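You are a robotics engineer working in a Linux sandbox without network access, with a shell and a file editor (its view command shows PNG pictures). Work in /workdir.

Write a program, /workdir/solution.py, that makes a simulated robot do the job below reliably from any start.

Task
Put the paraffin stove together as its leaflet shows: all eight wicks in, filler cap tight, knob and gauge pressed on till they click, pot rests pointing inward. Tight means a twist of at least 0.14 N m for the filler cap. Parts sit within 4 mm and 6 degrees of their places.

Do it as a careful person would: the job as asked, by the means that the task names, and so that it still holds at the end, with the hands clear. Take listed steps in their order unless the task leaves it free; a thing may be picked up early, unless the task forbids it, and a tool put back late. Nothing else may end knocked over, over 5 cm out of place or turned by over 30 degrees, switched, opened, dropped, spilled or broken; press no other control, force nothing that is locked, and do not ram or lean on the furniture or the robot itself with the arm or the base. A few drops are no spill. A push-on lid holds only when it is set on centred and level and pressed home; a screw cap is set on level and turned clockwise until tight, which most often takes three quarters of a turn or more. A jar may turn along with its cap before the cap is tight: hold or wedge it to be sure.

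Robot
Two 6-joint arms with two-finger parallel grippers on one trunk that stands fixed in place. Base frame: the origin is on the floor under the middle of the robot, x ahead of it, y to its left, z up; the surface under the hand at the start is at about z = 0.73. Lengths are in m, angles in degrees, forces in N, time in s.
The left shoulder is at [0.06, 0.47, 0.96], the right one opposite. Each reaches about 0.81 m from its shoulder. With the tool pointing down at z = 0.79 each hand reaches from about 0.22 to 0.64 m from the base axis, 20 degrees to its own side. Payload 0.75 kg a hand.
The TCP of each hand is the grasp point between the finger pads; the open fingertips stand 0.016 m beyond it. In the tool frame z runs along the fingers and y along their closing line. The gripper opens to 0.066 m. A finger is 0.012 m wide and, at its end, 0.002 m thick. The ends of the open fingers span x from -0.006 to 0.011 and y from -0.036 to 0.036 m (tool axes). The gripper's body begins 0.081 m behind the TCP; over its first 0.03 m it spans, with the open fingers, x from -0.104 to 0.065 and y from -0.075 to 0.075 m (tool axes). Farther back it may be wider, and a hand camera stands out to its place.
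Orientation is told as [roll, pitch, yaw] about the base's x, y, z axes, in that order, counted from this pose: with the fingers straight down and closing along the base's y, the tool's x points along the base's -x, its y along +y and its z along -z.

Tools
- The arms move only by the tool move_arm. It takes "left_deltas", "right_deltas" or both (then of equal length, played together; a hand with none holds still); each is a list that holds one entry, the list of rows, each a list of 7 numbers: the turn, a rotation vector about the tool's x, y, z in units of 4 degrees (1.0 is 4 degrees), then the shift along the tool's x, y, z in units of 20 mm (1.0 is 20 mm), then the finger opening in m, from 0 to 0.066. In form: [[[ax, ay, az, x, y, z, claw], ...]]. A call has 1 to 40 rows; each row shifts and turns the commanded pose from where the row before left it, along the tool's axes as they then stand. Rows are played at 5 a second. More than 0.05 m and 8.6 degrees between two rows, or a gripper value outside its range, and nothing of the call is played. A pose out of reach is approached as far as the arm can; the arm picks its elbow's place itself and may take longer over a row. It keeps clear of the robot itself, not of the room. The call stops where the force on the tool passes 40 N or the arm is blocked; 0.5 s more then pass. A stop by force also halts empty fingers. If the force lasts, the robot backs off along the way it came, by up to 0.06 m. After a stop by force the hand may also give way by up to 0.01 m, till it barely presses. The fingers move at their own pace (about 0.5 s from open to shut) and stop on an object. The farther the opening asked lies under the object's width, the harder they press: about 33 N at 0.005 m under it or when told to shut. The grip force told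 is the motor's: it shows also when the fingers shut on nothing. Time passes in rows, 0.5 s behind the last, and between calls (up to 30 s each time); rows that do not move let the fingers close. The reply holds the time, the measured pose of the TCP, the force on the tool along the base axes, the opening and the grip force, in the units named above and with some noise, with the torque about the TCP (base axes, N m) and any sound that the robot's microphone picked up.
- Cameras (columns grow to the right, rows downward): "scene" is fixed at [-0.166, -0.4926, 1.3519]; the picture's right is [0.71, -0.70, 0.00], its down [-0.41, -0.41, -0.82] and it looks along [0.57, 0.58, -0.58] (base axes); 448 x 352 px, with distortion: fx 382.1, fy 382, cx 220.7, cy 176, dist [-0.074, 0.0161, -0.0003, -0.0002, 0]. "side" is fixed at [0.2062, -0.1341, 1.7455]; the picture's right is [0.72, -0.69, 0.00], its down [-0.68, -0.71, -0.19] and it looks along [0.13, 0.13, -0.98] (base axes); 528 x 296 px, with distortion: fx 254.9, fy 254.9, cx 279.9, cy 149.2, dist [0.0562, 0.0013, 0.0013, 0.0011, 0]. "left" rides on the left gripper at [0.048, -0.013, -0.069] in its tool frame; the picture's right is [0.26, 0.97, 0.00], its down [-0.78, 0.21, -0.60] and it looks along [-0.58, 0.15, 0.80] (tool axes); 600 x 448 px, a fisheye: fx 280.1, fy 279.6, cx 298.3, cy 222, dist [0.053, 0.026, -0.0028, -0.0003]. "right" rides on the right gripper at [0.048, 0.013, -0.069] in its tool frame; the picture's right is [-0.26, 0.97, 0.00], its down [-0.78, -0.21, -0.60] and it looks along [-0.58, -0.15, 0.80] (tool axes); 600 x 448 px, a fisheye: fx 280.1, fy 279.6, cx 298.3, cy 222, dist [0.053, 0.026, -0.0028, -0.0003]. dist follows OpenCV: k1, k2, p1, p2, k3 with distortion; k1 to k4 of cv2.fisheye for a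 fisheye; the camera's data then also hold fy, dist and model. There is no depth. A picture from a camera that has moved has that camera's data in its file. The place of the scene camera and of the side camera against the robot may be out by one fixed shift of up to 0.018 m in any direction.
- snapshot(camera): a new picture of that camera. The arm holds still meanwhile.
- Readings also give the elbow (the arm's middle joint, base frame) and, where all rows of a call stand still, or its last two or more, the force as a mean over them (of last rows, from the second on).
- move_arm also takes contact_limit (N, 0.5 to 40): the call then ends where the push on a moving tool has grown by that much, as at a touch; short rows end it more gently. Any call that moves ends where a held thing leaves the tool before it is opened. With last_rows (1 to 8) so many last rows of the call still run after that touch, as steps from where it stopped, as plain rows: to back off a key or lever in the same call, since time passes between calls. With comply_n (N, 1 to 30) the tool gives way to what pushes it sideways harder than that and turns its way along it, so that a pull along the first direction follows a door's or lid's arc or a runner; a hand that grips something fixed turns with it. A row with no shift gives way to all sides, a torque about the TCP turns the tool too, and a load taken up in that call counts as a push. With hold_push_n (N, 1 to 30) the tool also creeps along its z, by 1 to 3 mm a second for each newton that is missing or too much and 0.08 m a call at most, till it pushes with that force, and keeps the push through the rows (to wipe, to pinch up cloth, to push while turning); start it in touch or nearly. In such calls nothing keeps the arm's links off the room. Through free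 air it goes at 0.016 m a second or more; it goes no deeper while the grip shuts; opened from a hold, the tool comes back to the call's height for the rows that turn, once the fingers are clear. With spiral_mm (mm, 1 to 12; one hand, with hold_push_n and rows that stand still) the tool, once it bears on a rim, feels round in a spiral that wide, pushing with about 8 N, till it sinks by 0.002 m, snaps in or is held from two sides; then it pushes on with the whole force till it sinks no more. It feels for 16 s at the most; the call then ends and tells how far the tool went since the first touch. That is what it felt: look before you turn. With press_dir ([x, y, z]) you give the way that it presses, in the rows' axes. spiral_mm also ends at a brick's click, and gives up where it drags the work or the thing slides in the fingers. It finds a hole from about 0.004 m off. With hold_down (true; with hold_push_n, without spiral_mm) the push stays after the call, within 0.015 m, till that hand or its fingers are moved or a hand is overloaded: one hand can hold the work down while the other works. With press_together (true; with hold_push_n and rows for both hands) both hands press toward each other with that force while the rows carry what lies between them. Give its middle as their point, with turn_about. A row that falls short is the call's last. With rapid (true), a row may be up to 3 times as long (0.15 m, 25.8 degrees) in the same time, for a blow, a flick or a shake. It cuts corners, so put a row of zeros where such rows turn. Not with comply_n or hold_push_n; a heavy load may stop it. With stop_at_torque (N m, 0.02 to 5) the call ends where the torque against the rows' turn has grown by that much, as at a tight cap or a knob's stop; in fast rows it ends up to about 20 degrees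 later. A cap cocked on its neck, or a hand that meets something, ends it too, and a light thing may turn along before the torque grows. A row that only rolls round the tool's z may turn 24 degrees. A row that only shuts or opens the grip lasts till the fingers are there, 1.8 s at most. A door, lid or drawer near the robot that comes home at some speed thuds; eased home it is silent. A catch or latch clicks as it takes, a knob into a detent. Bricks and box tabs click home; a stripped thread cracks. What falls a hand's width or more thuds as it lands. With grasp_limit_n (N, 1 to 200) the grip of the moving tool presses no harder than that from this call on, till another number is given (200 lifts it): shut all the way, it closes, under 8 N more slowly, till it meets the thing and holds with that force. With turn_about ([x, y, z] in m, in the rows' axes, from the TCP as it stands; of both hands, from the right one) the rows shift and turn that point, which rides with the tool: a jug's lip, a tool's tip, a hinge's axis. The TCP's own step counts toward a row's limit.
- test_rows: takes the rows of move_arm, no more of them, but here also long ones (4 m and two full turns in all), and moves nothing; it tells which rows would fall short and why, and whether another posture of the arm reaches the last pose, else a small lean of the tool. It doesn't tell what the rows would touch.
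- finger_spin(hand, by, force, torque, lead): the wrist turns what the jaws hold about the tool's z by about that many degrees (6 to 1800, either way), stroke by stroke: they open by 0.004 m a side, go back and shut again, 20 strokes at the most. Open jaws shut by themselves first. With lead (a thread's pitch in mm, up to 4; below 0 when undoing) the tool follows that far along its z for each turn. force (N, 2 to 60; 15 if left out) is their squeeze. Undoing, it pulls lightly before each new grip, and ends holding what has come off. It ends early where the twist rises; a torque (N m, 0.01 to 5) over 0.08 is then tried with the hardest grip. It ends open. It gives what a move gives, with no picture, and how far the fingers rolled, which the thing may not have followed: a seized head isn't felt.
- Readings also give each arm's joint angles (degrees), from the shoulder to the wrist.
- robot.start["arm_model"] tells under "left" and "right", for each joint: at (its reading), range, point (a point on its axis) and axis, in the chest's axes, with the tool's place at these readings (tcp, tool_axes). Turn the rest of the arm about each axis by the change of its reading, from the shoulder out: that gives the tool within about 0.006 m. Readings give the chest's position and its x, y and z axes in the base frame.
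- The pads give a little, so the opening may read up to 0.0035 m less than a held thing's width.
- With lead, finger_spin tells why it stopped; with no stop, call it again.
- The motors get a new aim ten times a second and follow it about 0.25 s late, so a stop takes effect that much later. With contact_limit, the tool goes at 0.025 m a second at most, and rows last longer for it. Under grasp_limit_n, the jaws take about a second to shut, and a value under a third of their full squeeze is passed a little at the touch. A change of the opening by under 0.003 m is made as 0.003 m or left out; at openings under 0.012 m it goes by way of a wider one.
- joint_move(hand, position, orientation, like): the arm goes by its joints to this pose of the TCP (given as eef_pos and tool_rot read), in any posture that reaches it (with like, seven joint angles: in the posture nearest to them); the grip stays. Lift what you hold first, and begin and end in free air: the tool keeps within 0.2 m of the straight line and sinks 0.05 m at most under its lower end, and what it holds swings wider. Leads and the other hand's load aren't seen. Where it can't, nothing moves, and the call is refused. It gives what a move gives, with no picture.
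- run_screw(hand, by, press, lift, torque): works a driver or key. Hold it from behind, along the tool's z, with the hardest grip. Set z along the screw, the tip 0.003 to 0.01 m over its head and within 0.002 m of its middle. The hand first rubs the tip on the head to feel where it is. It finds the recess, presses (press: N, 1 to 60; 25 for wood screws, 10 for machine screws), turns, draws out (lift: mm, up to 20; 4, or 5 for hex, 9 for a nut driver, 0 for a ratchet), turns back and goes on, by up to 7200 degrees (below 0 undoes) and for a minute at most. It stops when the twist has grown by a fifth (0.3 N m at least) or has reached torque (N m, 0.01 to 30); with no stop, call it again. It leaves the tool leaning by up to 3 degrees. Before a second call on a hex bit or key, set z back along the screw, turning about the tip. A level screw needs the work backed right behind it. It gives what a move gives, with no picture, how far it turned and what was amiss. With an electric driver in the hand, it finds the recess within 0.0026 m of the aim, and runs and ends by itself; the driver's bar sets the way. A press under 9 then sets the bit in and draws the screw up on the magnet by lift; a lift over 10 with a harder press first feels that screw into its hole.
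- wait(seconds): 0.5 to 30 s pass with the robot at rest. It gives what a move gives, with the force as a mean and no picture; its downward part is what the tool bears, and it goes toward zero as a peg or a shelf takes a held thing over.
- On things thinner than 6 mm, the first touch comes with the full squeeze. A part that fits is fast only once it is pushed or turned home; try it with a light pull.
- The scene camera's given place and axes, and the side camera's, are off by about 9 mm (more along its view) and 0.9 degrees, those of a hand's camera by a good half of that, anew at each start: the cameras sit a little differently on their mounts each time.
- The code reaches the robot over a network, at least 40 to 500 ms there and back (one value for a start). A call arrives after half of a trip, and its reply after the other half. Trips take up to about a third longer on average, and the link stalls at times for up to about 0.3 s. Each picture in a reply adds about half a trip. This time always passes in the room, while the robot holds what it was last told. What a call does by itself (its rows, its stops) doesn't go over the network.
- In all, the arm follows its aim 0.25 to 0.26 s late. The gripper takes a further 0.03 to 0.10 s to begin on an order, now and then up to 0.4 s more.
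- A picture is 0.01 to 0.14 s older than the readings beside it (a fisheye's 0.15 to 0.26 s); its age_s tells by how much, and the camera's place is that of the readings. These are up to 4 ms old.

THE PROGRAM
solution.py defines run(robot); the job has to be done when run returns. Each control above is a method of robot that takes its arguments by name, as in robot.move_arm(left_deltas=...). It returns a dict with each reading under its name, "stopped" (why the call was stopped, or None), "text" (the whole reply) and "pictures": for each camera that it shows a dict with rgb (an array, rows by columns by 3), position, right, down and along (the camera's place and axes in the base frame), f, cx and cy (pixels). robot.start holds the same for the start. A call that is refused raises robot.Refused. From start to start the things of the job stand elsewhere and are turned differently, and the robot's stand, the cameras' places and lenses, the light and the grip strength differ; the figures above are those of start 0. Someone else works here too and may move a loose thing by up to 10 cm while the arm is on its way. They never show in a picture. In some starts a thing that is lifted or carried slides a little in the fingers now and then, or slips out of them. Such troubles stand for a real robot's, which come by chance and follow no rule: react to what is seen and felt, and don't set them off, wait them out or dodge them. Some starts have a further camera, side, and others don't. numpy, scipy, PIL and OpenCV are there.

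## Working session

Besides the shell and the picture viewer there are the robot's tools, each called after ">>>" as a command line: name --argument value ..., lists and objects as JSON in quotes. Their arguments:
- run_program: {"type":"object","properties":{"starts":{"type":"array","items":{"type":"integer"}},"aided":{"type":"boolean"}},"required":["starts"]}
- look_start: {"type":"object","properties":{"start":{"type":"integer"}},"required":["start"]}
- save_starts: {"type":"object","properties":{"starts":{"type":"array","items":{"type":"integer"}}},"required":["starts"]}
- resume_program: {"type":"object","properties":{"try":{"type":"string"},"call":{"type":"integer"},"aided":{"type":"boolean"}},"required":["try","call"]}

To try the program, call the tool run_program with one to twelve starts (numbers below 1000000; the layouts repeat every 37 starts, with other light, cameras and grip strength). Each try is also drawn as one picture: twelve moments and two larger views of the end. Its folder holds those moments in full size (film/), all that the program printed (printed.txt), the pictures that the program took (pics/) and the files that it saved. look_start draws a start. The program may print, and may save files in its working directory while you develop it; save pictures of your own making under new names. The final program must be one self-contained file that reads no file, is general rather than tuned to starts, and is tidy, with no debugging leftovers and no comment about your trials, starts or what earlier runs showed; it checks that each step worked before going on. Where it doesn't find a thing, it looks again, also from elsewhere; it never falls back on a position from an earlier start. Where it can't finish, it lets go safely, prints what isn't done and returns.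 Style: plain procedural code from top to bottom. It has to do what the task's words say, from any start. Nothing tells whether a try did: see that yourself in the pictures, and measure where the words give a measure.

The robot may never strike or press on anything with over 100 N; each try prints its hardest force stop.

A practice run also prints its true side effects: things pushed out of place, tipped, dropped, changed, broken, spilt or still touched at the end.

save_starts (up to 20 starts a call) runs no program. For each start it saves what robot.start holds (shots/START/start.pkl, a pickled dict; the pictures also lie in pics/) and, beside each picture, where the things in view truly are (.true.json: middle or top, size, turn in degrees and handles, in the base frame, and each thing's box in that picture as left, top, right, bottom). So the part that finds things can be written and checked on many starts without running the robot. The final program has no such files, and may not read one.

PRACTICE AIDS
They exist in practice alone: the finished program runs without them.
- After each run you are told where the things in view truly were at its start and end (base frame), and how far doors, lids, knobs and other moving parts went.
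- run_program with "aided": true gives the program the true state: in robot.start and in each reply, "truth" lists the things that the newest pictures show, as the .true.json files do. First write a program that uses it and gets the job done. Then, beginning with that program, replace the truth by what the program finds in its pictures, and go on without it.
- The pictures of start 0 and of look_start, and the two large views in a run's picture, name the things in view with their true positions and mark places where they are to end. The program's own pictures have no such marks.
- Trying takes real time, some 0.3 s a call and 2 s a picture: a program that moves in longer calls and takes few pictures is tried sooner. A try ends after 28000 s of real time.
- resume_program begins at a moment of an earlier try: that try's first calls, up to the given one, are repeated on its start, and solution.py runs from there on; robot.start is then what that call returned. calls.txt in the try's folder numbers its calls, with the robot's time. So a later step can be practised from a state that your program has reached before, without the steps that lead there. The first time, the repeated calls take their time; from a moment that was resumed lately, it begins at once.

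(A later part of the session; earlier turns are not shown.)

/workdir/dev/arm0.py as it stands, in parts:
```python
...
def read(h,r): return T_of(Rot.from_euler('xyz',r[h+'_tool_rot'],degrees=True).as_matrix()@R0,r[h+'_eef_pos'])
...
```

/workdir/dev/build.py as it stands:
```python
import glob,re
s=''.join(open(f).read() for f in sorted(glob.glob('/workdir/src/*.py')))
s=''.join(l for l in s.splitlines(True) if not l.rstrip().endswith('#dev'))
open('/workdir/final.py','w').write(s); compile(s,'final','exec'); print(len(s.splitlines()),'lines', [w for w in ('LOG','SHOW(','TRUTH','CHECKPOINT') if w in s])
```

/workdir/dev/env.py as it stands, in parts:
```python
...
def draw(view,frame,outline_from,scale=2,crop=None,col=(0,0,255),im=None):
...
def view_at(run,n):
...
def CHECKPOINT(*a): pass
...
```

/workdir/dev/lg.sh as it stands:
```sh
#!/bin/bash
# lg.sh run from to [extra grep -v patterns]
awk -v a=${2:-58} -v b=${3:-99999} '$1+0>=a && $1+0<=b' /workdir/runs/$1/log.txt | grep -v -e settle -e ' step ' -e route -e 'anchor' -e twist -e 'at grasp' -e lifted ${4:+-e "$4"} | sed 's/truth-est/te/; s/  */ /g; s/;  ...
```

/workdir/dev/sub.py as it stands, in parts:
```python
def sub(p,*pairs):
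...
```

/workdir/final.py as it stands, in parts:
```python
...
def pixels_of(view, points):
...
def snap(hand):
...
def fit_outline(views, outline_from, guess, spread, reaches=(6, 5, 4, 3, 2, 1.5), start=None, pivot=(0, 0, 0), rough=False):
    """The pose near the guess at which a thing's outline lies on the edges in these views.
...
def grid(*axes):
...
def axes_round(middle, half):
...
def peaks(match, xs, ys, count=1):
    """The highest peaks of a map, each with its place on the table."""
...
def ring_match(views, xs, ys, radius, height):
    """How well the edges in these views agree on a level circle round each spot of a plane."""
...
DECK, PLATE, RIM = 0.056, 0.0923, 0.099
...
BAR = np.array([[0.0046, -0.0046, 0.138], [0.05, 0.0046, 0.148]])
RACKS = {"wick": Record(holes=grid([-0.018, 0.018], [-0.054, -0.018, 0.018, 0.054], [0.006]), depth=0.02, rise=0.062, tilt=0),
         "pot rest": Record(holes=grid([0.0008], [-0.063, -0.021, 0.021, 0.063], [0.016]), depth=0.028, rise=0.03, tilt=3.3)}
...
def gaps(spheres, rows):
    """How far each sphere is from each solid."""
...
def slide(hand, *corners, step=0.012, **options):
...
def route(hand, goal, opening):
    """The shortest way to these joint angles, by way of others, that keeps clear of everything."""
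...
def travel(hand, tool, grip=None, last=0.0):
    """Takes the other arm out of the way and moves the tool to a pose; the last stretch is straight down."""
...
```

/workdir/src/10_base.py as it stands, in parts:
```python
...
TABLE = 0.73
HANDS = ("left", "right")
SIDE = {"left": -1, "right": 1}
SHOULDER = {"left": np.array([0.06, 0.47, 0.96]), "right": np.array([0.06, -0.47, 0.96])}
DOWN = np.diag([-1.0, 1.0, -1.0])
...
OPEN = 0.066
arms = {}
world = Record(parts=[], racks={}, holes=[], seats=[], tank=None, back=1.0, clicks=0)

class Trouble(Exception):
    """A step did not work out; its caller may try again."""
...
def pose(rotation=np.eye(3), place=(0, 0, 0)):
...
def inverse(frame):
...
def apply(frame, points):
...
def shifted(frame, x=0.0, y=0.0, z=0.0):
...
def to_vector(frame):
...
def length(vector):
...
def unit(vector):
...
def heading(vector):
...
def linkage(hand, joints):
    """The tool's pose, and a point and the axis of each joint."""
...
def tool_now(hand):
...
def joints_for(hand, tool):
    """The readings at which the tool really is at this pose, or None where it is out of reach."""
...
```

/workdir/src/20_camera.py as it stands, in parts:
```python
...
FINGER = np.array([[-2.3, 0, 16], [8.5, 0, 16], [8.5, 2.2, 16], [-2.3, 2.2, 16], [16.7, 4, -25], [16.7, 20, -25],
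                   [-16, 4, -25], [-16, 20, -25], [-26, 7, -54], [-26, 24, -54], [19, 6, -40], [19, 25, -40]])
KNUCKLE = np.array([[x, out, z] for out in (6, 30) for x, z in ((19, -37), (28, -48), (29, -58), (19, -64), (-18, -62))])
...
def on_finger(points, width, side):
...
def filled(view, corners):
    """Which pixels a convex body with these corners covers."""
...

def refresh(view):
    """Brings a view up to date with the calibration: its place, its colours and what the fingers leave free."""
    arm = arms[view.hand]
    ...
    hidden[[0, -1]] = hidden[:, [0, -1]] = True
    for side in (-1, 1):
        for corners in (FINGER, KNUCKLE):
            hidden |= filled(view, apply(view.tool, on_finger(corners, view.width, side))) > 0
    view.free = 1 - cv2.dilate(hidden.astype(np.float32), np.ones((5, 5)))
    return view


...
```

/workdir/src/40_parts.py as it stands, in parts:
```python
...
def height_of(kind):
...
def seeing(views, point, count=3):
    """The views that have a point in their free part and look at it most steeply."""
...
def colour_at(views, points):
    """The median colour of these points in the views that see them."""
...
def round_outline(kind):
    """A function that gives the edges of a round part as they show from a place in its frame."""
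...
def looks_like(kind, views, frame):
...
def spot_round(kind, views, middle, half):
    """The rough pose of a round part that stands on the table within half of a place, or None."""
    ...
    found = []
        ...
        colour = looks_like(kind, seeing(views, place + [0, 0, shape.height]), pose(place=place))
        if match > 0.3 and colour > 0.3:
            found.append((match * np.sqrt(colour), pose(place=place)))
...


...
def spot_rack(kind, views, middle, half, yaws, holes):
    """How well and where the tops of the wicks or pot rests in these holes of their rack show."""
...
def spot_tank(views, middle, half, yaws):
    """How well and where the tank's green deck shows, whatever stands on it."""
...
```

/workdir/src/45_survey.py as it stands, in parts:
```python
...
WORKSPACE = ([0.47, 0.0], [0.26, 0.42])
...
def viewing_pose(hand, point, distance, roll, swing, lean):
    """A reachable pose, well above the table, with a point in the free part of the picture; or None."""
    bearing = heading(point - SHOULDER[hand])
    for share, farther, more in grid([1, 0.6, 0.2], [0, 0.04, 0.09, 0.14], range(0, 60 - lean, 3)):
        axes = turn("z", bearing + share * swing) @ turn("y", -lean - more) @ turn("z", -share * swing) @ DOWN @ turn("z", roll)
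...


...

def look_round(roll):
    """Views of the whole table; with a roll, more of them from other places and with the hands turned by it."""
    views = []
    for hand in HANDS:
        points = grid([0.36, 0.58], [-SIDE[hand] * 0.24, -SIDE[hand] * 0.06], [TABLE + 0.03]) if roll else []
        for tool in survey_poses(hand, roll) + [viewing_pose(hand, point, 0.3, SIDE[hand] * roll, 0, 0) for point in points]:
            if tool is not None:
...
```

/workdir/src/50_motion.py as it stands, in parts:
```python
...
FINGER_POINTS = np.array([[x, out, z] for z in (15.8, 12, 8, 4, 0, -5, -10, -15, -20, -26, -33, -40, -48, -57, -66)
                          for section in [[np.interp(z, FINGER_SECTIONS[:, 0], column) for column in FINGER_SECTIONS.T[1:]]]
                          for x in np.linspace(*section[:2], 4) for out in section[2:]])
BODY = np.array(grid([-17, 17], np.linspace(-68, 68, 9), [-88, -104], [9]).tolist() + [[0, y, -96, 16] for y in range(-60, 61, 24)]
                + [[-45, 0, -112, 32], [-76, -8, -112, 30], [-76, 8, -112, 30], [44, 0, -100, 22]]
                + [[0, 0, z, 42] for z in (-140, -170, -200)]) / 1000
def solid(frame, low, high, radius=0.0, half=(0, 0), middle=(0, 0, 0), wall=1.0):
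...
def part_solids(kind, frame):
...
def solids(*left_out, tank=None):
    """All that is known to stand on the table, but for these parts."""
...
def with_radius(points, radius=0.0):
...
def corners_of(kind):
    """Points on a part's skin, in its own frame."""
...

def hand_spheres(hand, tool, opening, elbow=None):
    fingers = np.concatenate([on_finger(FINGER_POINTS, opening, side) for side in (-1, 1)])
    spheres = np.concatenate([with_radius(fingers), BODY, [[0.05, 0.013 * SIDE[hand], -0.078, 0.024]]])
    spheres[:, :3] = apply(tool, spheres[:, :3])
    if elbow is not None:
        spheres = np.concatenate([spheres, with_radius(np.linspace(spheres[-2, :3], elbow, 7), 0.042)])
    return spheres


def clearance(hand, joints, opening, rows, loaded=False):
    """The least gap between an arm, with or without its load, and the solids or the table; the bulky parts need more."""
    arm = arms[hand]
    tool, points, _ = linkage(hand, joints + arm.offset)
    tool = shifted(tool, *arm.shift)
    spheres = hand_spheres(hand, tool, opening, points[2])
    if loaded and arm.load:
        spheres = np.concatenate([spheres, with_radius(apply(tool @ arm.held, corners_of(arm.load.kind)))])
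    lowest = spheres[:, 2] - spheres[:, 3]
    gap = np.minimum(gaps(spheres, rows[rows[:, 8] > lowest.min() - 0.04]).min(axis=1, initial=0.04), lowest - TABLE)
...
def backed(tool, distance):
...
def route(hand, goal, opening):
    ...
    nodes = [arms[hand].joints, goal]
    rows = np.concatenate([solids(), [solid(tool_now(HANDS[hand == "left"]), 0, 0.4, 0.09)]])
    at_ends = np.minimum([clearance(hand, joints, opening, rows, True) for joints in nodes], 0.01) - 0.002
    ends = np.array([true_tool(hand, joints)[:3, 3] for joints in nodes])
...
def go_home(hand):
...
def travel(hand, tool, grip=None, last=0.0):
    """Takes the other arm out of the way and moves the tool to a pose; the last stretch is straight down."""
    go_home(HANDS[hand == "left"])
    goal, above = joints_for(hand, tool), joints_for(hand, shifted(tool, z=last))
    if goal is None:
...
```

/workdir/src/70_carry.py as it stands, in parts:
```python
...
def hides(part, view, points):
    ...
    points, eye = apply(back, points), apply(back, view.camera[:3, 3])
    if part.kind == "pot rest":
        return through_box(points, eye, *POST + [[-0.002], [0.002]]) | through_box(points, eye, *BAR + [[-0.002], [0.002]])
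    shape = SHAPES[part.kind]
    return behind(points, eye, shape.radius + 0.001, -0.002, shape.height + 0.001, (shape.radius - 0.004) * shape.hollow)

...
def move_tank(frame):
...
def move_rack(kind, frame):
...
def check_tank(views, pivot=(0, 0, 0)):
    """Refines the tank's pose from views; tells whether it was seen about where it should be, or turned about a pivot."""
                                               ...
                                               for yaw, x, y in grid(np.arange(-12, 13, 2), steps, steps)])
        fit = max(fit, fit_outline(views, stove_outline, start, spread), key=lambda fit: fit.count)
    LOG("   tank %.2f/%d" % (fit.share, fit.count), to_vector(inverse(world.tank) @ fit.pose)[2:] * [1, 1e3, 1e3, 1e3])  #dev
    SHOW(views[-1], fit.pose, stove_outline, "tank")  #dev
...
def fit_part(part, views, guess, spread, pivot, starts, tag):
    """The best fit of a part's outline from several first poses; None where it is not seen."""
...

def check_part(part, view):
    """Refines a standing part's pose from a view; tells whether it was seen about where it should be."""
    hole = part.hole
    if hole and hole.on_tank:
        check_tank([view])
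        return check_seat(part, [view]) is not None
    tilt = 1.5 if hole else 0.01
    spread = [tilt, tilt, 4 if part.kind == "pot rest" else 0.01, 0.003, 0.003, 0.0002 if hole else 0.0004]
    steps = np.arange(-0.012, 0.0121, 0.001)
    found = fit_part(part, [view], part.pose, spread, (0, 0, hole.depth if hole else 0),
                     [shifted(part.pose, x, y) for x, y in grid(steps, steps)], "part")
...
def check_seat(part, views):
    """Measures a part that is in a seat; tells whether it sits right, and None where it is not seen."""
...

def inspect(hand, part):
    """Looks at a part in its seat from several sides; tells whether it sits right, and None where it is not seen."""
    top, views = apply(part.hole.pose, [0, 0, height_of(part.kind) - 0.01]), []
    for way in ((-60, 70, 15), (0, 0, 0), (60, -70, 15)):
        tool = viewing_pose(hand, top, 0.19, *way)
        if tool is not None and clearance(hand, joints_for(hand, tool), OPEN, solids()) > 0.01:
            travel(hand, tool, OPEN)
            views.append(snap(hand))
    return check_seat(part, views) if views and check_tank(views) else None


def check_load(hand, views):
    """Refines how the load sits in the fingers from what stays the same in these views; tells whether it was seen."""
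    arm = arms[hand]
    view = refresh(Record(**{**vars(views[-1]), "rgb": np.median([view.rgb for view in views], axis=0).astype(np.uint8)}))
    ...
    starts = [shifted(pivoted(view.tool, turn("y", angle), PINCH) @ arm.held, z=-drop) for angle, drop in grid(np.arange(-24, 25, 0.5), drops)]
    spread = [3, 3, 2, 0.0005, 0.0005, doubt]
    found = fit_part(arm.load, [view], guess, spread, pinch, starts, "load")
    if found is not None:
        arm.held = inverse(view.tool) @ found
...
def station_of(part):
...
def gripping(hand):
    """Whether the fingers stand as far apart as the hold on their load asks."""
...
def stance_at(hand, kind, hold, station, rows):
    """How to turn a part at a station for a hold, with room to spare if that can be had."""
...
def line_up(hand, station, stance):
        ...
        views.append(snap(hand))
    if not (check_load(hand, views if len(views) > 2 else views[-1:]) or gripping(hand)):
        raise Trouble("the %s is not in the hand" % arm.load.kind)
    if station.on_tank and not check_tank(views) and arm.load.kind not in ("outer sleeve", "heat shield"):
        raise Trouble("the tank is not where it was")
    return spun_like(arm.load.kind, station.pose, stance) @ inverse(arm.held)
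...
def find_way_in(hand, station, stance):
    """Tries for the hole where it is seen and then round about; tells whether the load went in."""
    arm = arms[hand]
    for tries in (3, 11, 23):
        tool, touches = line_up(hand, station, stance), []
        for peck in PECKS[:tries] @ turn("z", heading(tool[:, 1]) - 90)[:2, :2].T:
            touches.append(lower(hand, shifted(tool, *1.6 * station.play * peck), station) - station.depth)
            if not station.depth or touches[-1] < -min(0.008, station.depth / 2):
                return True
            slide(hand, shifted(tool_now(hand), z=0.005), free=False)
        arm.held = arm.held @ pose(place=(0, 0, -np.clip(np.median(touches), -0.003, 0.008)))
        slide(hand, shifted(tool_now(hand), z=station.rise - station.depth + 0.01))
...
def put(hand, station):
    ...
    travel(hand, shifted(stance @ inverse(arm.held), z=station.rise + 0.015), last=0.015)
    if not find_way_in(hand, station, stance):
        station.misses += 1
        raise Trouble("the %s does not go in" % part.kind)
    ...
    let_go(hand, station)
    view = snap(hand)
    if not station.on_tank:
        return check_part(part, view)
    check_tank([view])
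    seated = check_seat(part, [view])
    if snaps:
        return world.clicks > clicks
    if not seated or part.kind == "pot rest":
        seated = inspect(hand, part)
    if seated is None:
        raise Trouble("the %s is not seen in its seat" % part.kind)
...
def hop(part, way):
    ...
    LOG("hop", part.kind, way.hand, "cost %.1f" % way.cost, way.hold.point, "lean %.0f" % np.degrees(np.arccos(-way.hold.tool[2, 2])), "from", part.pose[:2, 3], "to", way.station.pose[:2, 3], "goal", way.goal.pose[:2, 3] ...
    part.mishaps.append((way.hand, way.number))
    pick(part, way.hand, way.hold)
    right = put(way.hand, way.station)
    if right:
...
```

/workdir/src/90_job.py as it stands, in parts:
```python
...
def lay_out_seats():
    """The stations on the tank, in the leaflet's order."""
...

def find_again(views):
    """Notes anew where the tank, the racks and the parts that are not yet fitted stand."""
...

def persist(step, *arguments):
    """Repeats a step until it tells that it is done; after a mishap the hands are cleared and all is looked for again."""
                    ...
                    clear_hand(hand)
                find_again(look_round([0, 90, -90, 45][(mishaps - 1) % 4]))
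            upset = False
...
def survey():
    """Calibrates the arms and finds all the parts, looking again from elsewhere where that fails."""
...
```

```bash
cd /workdir; cp -r src src_041; cat dev/sub.py; python3 - <<'EOF'
import sys; sys.path.insert(0,'dev')
from sub import sub
sub('10_base.py','''HANDS = ("left", "right")
''','''HANDS = ("left", "right")
OTHER = {"left": "right", "right": "left"}
''')
sub('20_camera.py','''def refresh(view):
''','''def under_fingers(view, tool, width):
    """Which pixels the fingers of a hand cover."""
    return np.any([filled(view, apply(tool, on_finger(corners, width, side))) for side in (-1, 1) for corners in (FINGER, KNUCKLE)], axis=0)


def refresh(view):
''','''    for side in (-1, 1):
        for corners in (FINGER, KNUCKLE):
            hidden |= filled(view, apply(view.tool, on_finger(corners, view.width, side))) > 0
''','''    hidden |= under_fingers(view, view.tool, view.width)
''')
sub('50_motion.py','''def clearance(hand, joints, opening, rows, loaded=False):
    """The least gap between an arm, with or without its load, and the solids or the table; the bulky parts need more."""
    arm = arms[hand]
    tool, points, _ = linkage(hand, joints + arm.offset)
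    tool = shifted(tool, *arm.shift)
    spheres = hand_spheres(hand, tool, opening, points[2])
    if loaded and arm.load:
        spheres = np.concatenate([spheres, with_radius(apply(tool @ arm.held, corners_of(arm.load.kind)))])
''','''def arm_solids(hand, spare):
    """An arm and its load as they stand, with some room to spare."""
    arm, tool = arms[hand], tool_now(hand)
    spheres = np.concatenate([arm_spheres(hand, arm.joints, arm.width, False), with_radius([backed(tool, 0.04)[:3, 3]], 0.03)])
    rows = [solid(pose(place=place), -radius, radius, radius) for *place, radius in spheres if radius > 0.015]
    rows += part_solids(arm.load.kind, tool @ arm.held) if arm.load else []
    return np.array(rows) + np.multiply([0, 0, 0, 0, 0, 1, 0, -1, 1], spare)


def clearance(hand, joints, opening, rows, loaded=False):
    """The least gap between an arm, with or without its load, and the solids or the table; the bulky parts need more."""
    spheres = arm_spheres(hand, joints, opening, loaded)
''','''def hand_spheres(hand, tool, opening, elbow=None):
    fingers = np.concatenate([on_finger(FINGER_POINTS, opening, side) for side in (-1, 1)])
    spheres = np.concatenate([with_radius(fingers), BODY, [[0.05, 0.013 * SIDE[hand], -0.078, 0.024]]])
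    spheres[:, :3] = apply(tool, spheres[:, :3])
    if elbow is not None:
        spheres = np.concatenate([spheres, with_radius(np.linspace(spheres[-2, :3], elbow, 7), 0.042)])
    return spheres
''','''def arm_spheres(hand, joints, opening, loaded):
    arm = arms[hand]
    tool, points, _ = linkage(hand, joints + arm.offset)
    tool = shifted(tool, *arm.shift)
    fingers = np.concatenate([on_finger(FINGER_POINTS, opening, side) for side in (-1, 1)])
    spheres = np.concatenate([with_radius(fingers), BODY, [[0.05, 0.013 * SIDE[hand], -0.078, 0.024]]])
    spheres[:, :3] = apply(tool, spheres[:, :3])
    load = apply(tool @ arm.held, corners_of(arm.load.kind)) if loaded and arm.load else np.zeros((0, 3))
    return np.concatenate([spheres, with_radius(np.linspace(spheres[-2, :3], points[2], 7), 0.042), with_radius(load)])
''','''    rows = np.concatenate([solids(), [solid(tool_now(HANDS[hand == "left"]), 0, 0.4, 0.09)]])
''','''    rows = np.concatenate([solids(), arm_solids(OTHER[hand], 0.025)])
''','''    """Takes the other arm out of the way and moves the tool to a pose; the last stretch is straight down."""
    go_home(HANDS[hand == "left"])
''','''    """Takes the other arm, if it is empty, out of the way and moves the tool to a pose; the last stretch is straight down."""
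    if not arms[OTHER[hand]].load:
        go_home(OTHER[hand])
''')
EOF
grep -n "hand_spheres" src/*.py dev/*.py
```

```text
def sub(p,*pairs):
    p='/workdir/src/'+p; s=open(p).read()
    for a,b in zip(pairs[::2],pairs[1::2]):
        assert s.count(a)==1,(p,s.count(a),a); s=s.replace(a,b)
    open(p,'w').write(s)
```

```bash
cd /workdir; python3 - <<'EOF'
import sys; sys.path.insert(0,'dev')
from sub import sub
sub('45_survey.py','range(0, 60 - lean, 3)):','np.arange(0, 60 - lean, 3)):',
'''def look_round(roll):
    """Views of the whole table; with a roll, more of them from other places and with the hands turned by it."""
    views = []
    for hand in HANDS:
        points = grid([0.36, 0.58], [-SIDE[hand] * 0.24, -SIDE[hand] * 0.06], [TABLE + 0.03]) if roll else []
''','''def look_round(roll, *places):
    """Views of the whole table and of these places; with a roll, more of them and with the hands turned by it."""
    views = []
    for hand in HANDS:
        points = [*places, *grid([0.36, 0.58] if roll else [], [-SIDE[hand] * 0.24, -SIDE[hand] * 0.06], [TABLE + 0.03])]
''')
sub('10_base.py','tank=None, back=1.0, clicks=0)','tank=None, back=1.0, clicks=0, places=[])')
sub('70_carry.py','''        fit = max(fit, fit_outline(views, stove_outline, start, spread), key=lambda fit: fit.count)
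''','''        other = fit_outline(views, stove_outline, start, spread)
        fit = other if other.count > 1.15 * fit.count + 5 else fit
''','''def check_part(part, view):
    """Refines a standing part's pose from a view; tells whether it was seen about where it should be."""
    hole = part.hole
    if hole and hole.on_tank:
        check_tank([view])
        return check_seat(part, [view]) is not None
''','''def check_part(part, views):
    """Refines a standing part's pose from views; tells whether it was seen about where it should be."""
    hole = part.hole
    if not views:
        return False
    if hole and hole.on_tank:
        check_tank(views)
        return check_seat(part, views) is not None
''','''fit_part(part, [view], part.pose, spread''','''fit_part(part, views, part.pose, spread''',
'''def inspect(hand, part):
    """Looks at a part in its seat from several sides; tells whether it sits right, and None where it is not seen."""
    top, views = apply(part.hole.pose, [0, 0, height_of(part.kind) - 0.01]), []
    for way in ((-60, 70, 15), (0, 0, 0), (60, -70, 15)):
        tool = viewing_pose(hand, top, 0.19, *way)
        if tool is not None and clearance(hand, joints_for(hand, tool), OPEN, solids()) > 0.01:
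            travel(hand, tool, OPEN)
            views.append(snap(hand))
    return check_seat(part, views) if views and check_tank(views) else None


def check_load(hand, views):
    """Refines how the load sits in the fingers from what stays the same in these views; tells whether it was seen."""
''','''def top_of(part):
    return apply(part.pose, [0, 0, height_of(part.kind) - 0.01])


def views_round(hand, part):
    """Pictures of a part from several sides."""
    views = []
    for way in ((-60, 70, 15), (0, 0, 0), (60, -70, 15)):
        tool = viewing_pose(hand, top_of(part), 0.19, *way)
        if tool is not None and clearance(hand, joints_for(hand, tool), OPEN, solids()) > 0.01:
            travel(hand, tool, OPEN)
            views.append(snap(hand))
    return views


def inspect(hand, part):
    """Looks at a part in its seat from several sides; tells whether it sits right, and None where it is not seen."""
    views = views_round(hand, part)
    return check_seat(part, views) if views and check_tank(views) else None


def watching_pose(hand):
    """The pose from which a hand's camera tells best where the foot of the other hand's pot rest is."""
    holder, heights = OTHER[hand], np.linspace(0, BAR[1, 2], 16)
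    post = apply(tool_now(holder) @ arms[holder].held, grid([0], [0], heights))
    screens, obstacles = (np.concatenate([solids(), arm_solids(holder, spare)]) for spare in (0, 0.035))
    options = []
    for way in grid([0.18, 0.24, 0.31, 0.4], [0], range(-60, 61, 20), [15, 30, 45]):
        tool = viewing_pose(hand, post[8], *way)
        if tool is not None and clearance(hand, joints_for(hand, tool), OPEN, obstacles) > 0.015:
            rays = (tool @ arms[hand].mount)[:3, 3] - post
            samples = post[:, None] + np.arange(0.025, 0.18, 0.006)[:, None] * unit(rays)[:, None]
            seen = heights[gaps(np.pad(samples, [(0, 0), (0, 0), (0, 1)]), screens).min(axis=(1, 2)) > 0.003]
            terms = np.c_[np.ones(len(seen)), seen]
            doubt = np.sqrt(np.linalg.inv(terms.T @ terms + np.diag([1e-3, 1e-5]))[0, 0]) * length(rays[8])
            options.append((doubt / abs(unit(rays[8]) @ tool_now(holder)[:3, 1]), tool))
    if not options:
        raise Trouble("the %s hand gets no view of the pot rest" % hand)
    LOG("   watch", len(options), "%.2f" % min(o[0] for o in options))  #dev
    return min(options, key=lambda each: each[0])[1]


def watch(hand):
    """A picture of the other hand's load, with that hand blotted out."""
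    view, holder = snap(hand), arms[OTHER[hand]]
    hidden = under_fingers(view, tool_now(OTHER[hand]), holder.width).astype(np.float32)
    spheres = arm_spheres(OTHER[hand], holder.joints, holder.width, False)
    for *place, radius in spheres[spheres[:, 3] > 0]:
        size = view.focal[0] * radius / length(place - view.camera[:3, 3])
        cv2.circle(hidden, pixels_of(view, np.array(place)).round().astype(int).tolist(), int(size), 1, -1)
    view.free *= 1 - cv2.dilate(hidden, np.ones((7, 7)))
    return view


def check_load(hand, views, watched):
    """Refines how the load sits in the fingers; tells whether it was seen.

    It goes by what stays the same in the hand's own views, and by those of the other hand.
    """
''','''    spread = [3, 3, 2, 0.0005, 0.0005, doubt]
    found = fit_part(arm.load, [view], guess, spread, pinch, starts, "load")
''','''    aside = 0.0015 if watched else 0.0005
    found = fit_part(arm.load, [view] + watched, guess, [3, 3, 2, aside, aside, doubt], pinch, starts, "load")
''','''    arm = arms[hand]
    stance = stance_at(hand, part.kind, hold, station_of(part), solids(part))
    travel(hand, backed(stance @ hold.tool, 0.045), hold.opening)
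    if not check_part(part, snap(hand)):
''','''    arm = arms[hand]
    views = views_round(hand, part) if part.kind == "pot rest" else []
    if views and not check_part(part, views):
        raise Trouble("the pot rest is not where it was")
    stance = stance_at(hand, part.kind, hold, station_of(part), solids(part))
    travel(hand, backed(stance @ hold.tool, 0.045), hold.opening)
    if not check_part(part, views + [snap(hand)]):
''','''    if not (check_load(hand, views if len(views) > 2 else views[-1:]) or gripping(hand)):
        raise Trouble("the %s is not in the hand" % arm.load.kind)
    if station.on_tank and not check_tank(views) and arm.load.kind not in ("outer sleeve", "heat shield"):
''','''    watched = [watch(OTHER[hand])] if arm.load.kind == "pot rest" else []
    if not (check_load(hand, views if len(views) > 2 else views[-1:], watched) or gripping(hand)):
        raise Trouble("the %s is not in the hand" % arm.load.kind)
    if station.on_tank and not check_tank(views + watched) and arm.load.kind not in ("outer sleeve", "heat shield"):
''','''    for tries in (3, 11, 23):
        tool, touches''','''    enough = 0.022 if arm.load.kind == "pot rest" else min(0.008, station.depth / 2)
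    for tries in (3, 11, 23):
        tool, touches''','''            if not station.depth or touches[-1] < -min(0.008, station.depth / 2):
                return True
            slide(hand, shifted(tool_now(hand), z=0.005), free=False)
''','''            if not station.depth or touches[-1] < -enough:
                return True
            slide(hand, shifted(tool_now(hand), z=0.005 - min(touches[-1], 0)), free=False)
            if touches[-1] < -0.008:
                break
''','''    if not find_way_in(hand, station, stance):
''','''    if part.kind == "pot rest":
        travel(OTHER[hand], watching_pose(OTHER[hand]), OPEN)
    if not find_way_in(hand, station, stance):
''','''    view = snap(hand)
    if not station.on_tank:
        return check_part(part, view)
    check_tank([view])
    seated = check_seat(part, [view])
    if snaps:
        return world.clicks > clicks
    if not seated or part.kind == "pot rest":
        seated = inspect(hand, part)
''','''    views = views_round(hand, part) if part.kind == "pot rest" else [snap(hand)]
    if not station.on_tank:
        return check_part(part, views)
    check_tank(views)
    seated = check_seat(part, views)
    if snaps:
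        return world.clicks > clicks
    if not seated:
        seated = inspect(hand, part)
''','''    part.mishaps.append((way.hand, way.number))
''','''    part.mishaps.append((way.hand, way.number))
    world.places = [part.pose[:3, 3]]
''')
s=open('src/90_job.py').read()
a=s.index('def find_again'); b=s.index('def persist')
s=s[:a]+'''def find_tank(views):
    if not check_tank(seeing(views, apply(world.tank, [0, 0, RIM]), 6)):
        match, frame = spot_tank(views, *WORKSPACE, heading(world.tank[:, 0]) + np.arange(-45, 46, 3))
        LOG("again: tank %.2f" % match, to_vector(inverse(world.tank) @ frame)[2:5] * [1, 1e3, 1e3])  #dev
        if match < 0.2:
            raise Trouble("the tank is not in sight")
        move_tank(frame)
        check_tank(seeing(views, apply(frame, [0, 0, RIM]), 6))


def find_racks(views):
    """Looks for a rack where none of the parts in it shows at its place any more."""
    for kind, rack in world.racks.items():
        parts = [part for part in world.parts if part.kind == kind and part.hole and not part.hole.on_tank]
        if parts and 2 * sum(check_part(part, seeing(views, top_of(part))) for part in parts) < len(parts):
            swing, holes = 30 * (len(parts) > 1), np.array([part.hole.place for part in parts])
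            match, frame = spot_rack(kind, views, rack[:3, 3], 0.12, heading(rack[:, 0]) + np.arange(-swing, swing + 1, 3), holes)
            LOG("again: %s %.2f" % (kind, match), to_vector(inverse(rack) @ frame)[2:5] * [1, 1e3, 1e3])  #dev
            if match > 0.35:
                move_rack(kind, frame)


def find_again(views):
    """Notes anew where the tank, the racks and the parts that are not yet fitted stand."""
    find_tank(views)
    find_racks(views)
    for part in world.parts:
        if not part.fitted and part.kind not in RACKS:
            if part.hole and not check_part(part, seeing(views, top_of(part))):
                part.hole = None
            for middle, half in [] if part.hole else [(part.pose[:3, 3], 0.13), WORKSPACE]:
                frame = spot_round(part.kind, views, middle, half)
                LOG("again:", part.kind, None if frame is None else (frame - part.pose)[:2, 3] * 1000)  #dev
                if frame is not None:
                    part.pose = frame
                    break


'''+s[b:]
s=s.replace('look_round([0, 90, -90, 45][(mishaps - 1) % 4])','look_round([0, 90, -90, 45][(mishaps - 1) % 4], *world.places)')
open('src/90_job.py','w').write(s)
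EOF
python3 dev/build.py; dev/lg.sh 041_start26 150 300 | head -70
```

```text
1974 lines []
 150 pulled [-72.9 5.5 0.8] [ 7.2 -3. -6.9] 0.017
 154 tank 0.87/181 [ 0.6 -0.2 4.5 0.1]
 154 haul [0.485 0.117 0.485 0.117 0.415 0.109]
 154 pull left [0.485 0.117] [-0.07 -0.008] [-0. -0.084 0.067] lean 0
 156 tank 0.88/165 [-0.075 0.353 -0.095 0.455]
 160 pulled [-72.6 -3.5 -0. ] [ 6.8 -1.7 -8.2] 0.017
 164 tank 0.87/175 [ 1.4 -1.7 4.3 0.6]
 164 haul [0.416 0.117 0.416 0.117 0.416 0.117]
 164 hop cap left cost 4.1 [0. 0. 0.009] lean 0 from [0.441 0.432] to [0.35 0.048] goal [0.35 0.048]
 166 part cap 0.00/0 [0. 0. 0. 0. 0. 0.] 
 166 TROUBLE the cap is not where it was
 196 again: tank 0.53 [ 0. -2.9 1.6]
 196 tank 0.88/654 [-0.1 2.3 -1.8 0.1]
 196 again: wick 0.59 [ 0. 0.8 -1.8]
 196 again: pot rest 0.25 [ 0. 0. -0.]
 196 again: cap [ 44. -45.6]
 196 again: gauge [-2. 0.]
 196 again: knob [0. 0.]
 196 TROUBLE the inner sleeve is not in sight
 240 again: tank 0.52 [ 0. -2.3 -0.2]
 240 tank 0.85/644 [0.2 2.7 0. 0.9]
 240 again: wick 0.64 [ 0. -0.8 1.8]
 240 again: pot rest 0.59 [ 0. 0.4 -2. ]
 240 again: cap [0. 0.]
 240 again: gauge [2. 0.]
 240 again: knob [0. 0.]
 240 TROUBLE the inner sleeve is not in sight
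 284 again: tank 0.52 [ 0. -0.716 -0.05 ]
 284 tank 0.89/522 [-0.108 0.517 0.255 0.445]
 284 again: wick 0.58 [ 0. -0. -0.]
 284 again: pot rest 0.45 [ 0. -2.4 1.5]
 284 again: cap [ 0. -2.]
 284 again: gauge [-2. 0.]
 284 again: knob [0. 0.]
 284 again: inner sleeve [ 0.386 -0.058]
 284 again: outer sleeve [ 0.543 -0.637]
 284 again: heat shield [-1. -0.7]
 284 again: flame spreader [-1.2 2.3]
 284 hop cap left cost 9.0 [0. 0. 0.009] lean 40 from [0.485 0.385] to [0.35 0.048] goal [0.35 0.048]
 287 part cap 0.67/24 [-0. -0. 0. 0.4 1.9 -0.1] 
 290 width 0.0315
 294 load cap 0.92/22 [ 0.3 -5. -0. 0.7 0. -0.4] 
 294 tank 0.72/62 [-0.3 1.2 -0.7 1.1]
```

```bash
cd /workdir; cat > /tmp/a.py <<'EOF'
import sys; sys.path.insert(0,'/workdir/dev')
from env import *
import os
def views_between(run,a,b):
    ns=[int(f[:4]) for f in sorted(os.listdir('/workdir/runs/%s/views'%run)) if a<=int(f[:4])<=b]
    return [view_at(run,n) for n in ns]
for a,b in ((167,196),(197,240),(241,284)):
    V=views_between('041_start26',a,b)
    p=[p for p in world.parts if p.kind=='inner sleeve'][0]; print(len(V),p.pose[:3,3])
    sh=SHAPES[p.kind]; xs,ys=axes_round(p.pose[:3,3],0.13)
    for m,pl in peaks(ring_match(V,xs,ys,sh.radius,TABLE+sh.height),xs,ys,3):
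        S=seeing(V,pl+[0,0,sh.height]); 
        print('  ',round(m,2),pl*1000,looks_like(p.kind,S,pose(place=pl)),colour_at(S,apply(pose(place=pl),arc([0,0,sh.height-0.012],sh.radius-0.001,'any',16)[:,:3])))
    print(check_part(p,seeing(V,top_of(p))))
ims=[draw(v,p.pose,round_outline(p.kind),2,300) for v in seeing(V,top_of(p),4)]
cv2.imwrite('v/m.jpg',np.hstack(ims))
EOF
python3 /tmp/a.py
```

```text
12 [0.35 0.41 0.73]
   0.54 [349.11 409.56 730.  ] 0.18121351117854784 [-0.44 -0.13 -0.07]
   0.26 [401.11 309.56 730.  ] 0.48720539361442927 [-0.77  0.11  0.1 ]
   0.24 [419.11 311.56 730.  ] 0.3386714451456104 [-0.86  0.12  0.11]
True
20 [0.35 0.41 0.73]
   0.55 [349.11 409.56 730.  ] 0.1620391594107925 [-0.5  -0.13 -0.07]
   0.21 [403.11 307.56 730.  ] 0.4768920064685374 [-0.78  0.12  0.11]
   0.21 [373.11 467.56 730.  ] 0.1594969131574716 [ 0.01 -0.11 -0.09]
True
20 [0.35 0.41 0.73]
   0.52 [349.11 409.56 730.  ] 0.34975939487508745 [-0.42 -0.08 -0.05]
   0.3 [365.11 471.56 730.  ] 0.21682311791753384 [-0.05 -0.09 -0.11]
   0.24 [427.11 469.56 730.  ] 0.5022154712054385 [ 0.04 -0.02 -0.03]
True
```

View /workdir/v/m.jpg

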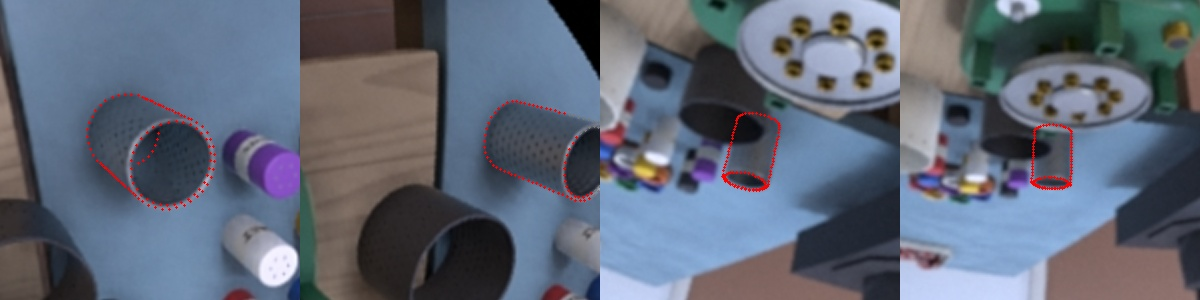

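```bash
cd /workdir; python3 - <<'EOF'
import sys; sys.path.insert(0,'dev')
from sub import sub
sub('40_parts.py','if match > 0.3 and colour > 0.3:','if match > 0.3 and colour > (0.12 if shape.hollow and match > 0.42 else 0.3):')
EOF
cat dev/main_all.py; cat > dev/main_rests.py <<'EOF'
def assemble():
    survey()
    lay_out_seats()
    CHECKPOINT("surveyed")
    persist(bring_tank)
    for kind in ("heat shield","pot rest"):
        parts = [part for part in world.parts if part.kind == kind]
        for part in sorted(parts, key=lambda part: length(part.pose[:3, 3] - SHOULDER["right"])):
            CHECKPOINT(kind)
            persist(mount, part)
def main(robot): _run(robot)
EOF
cp dev/main_rests.py dev/main.py
cat > /tmp/b.py <<'EOF'
import sys; sys.path.insert(0,'/workdir/dev')
from env import *
def LOG(*a): print(*a)
import env; env.LOG=LOG
for run,n in (('041_start9',869),('041_start25',906),('041_start27',858),('041_start26',1007),('041_start35',719)):
    v=view_at(run,n); t=time.time()
    hand=OTHER[v.hand]; tool=watching_pose(hand); print(run,v.hand,tool_now(v.hand)[:3,3],tool[:3,3],tool[:3,2],time.time()-t)
    t=time.time(); r=route(hand,joints_for(hand,tool),OPEN); print(len(r),time.time()-t)
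EOF
python3 /tmp/b.py
```

```text
def main(robot): _run(robot)
   watch 51 0.24
041_start9 right [0.48 0.01 0.96] [0.45 0.11 1.03] [ 0.27 -0.65 -0.71] 0.09676909446716309
1 0.011531591415405273
   watch 54 0.22
041_start25 right [0.45 0.03 0.96] [0.39 0.13 1.03] [ 0.47 -0.53 -0.71] 0.08998680114746094
1 0.010911226272583008
   watch 53 0.26
041_start27 right [0.48 0.05 0.96] [0.44 0.17 1.03] [ 0.3  -0.64 -0.71] 0.08955764770507812
1 0.010471105575561523
   watch 41 0.15
041_start26 right [0.42 0.03 0.98] [0.3  0.06 1.04] [ 0.69 -0.13 -0.71] 0.07759904861450195
   route 2 legs 5 tried cost 0.42
3 0.08875632286071777
   watch 17 0.15
041_start35 right [0.44 0.02 0.98] [0.5  0.13 1.02] [-0.23 -0.67 -0.71] 0.05916905403137207
1 0.012219667434692383
```

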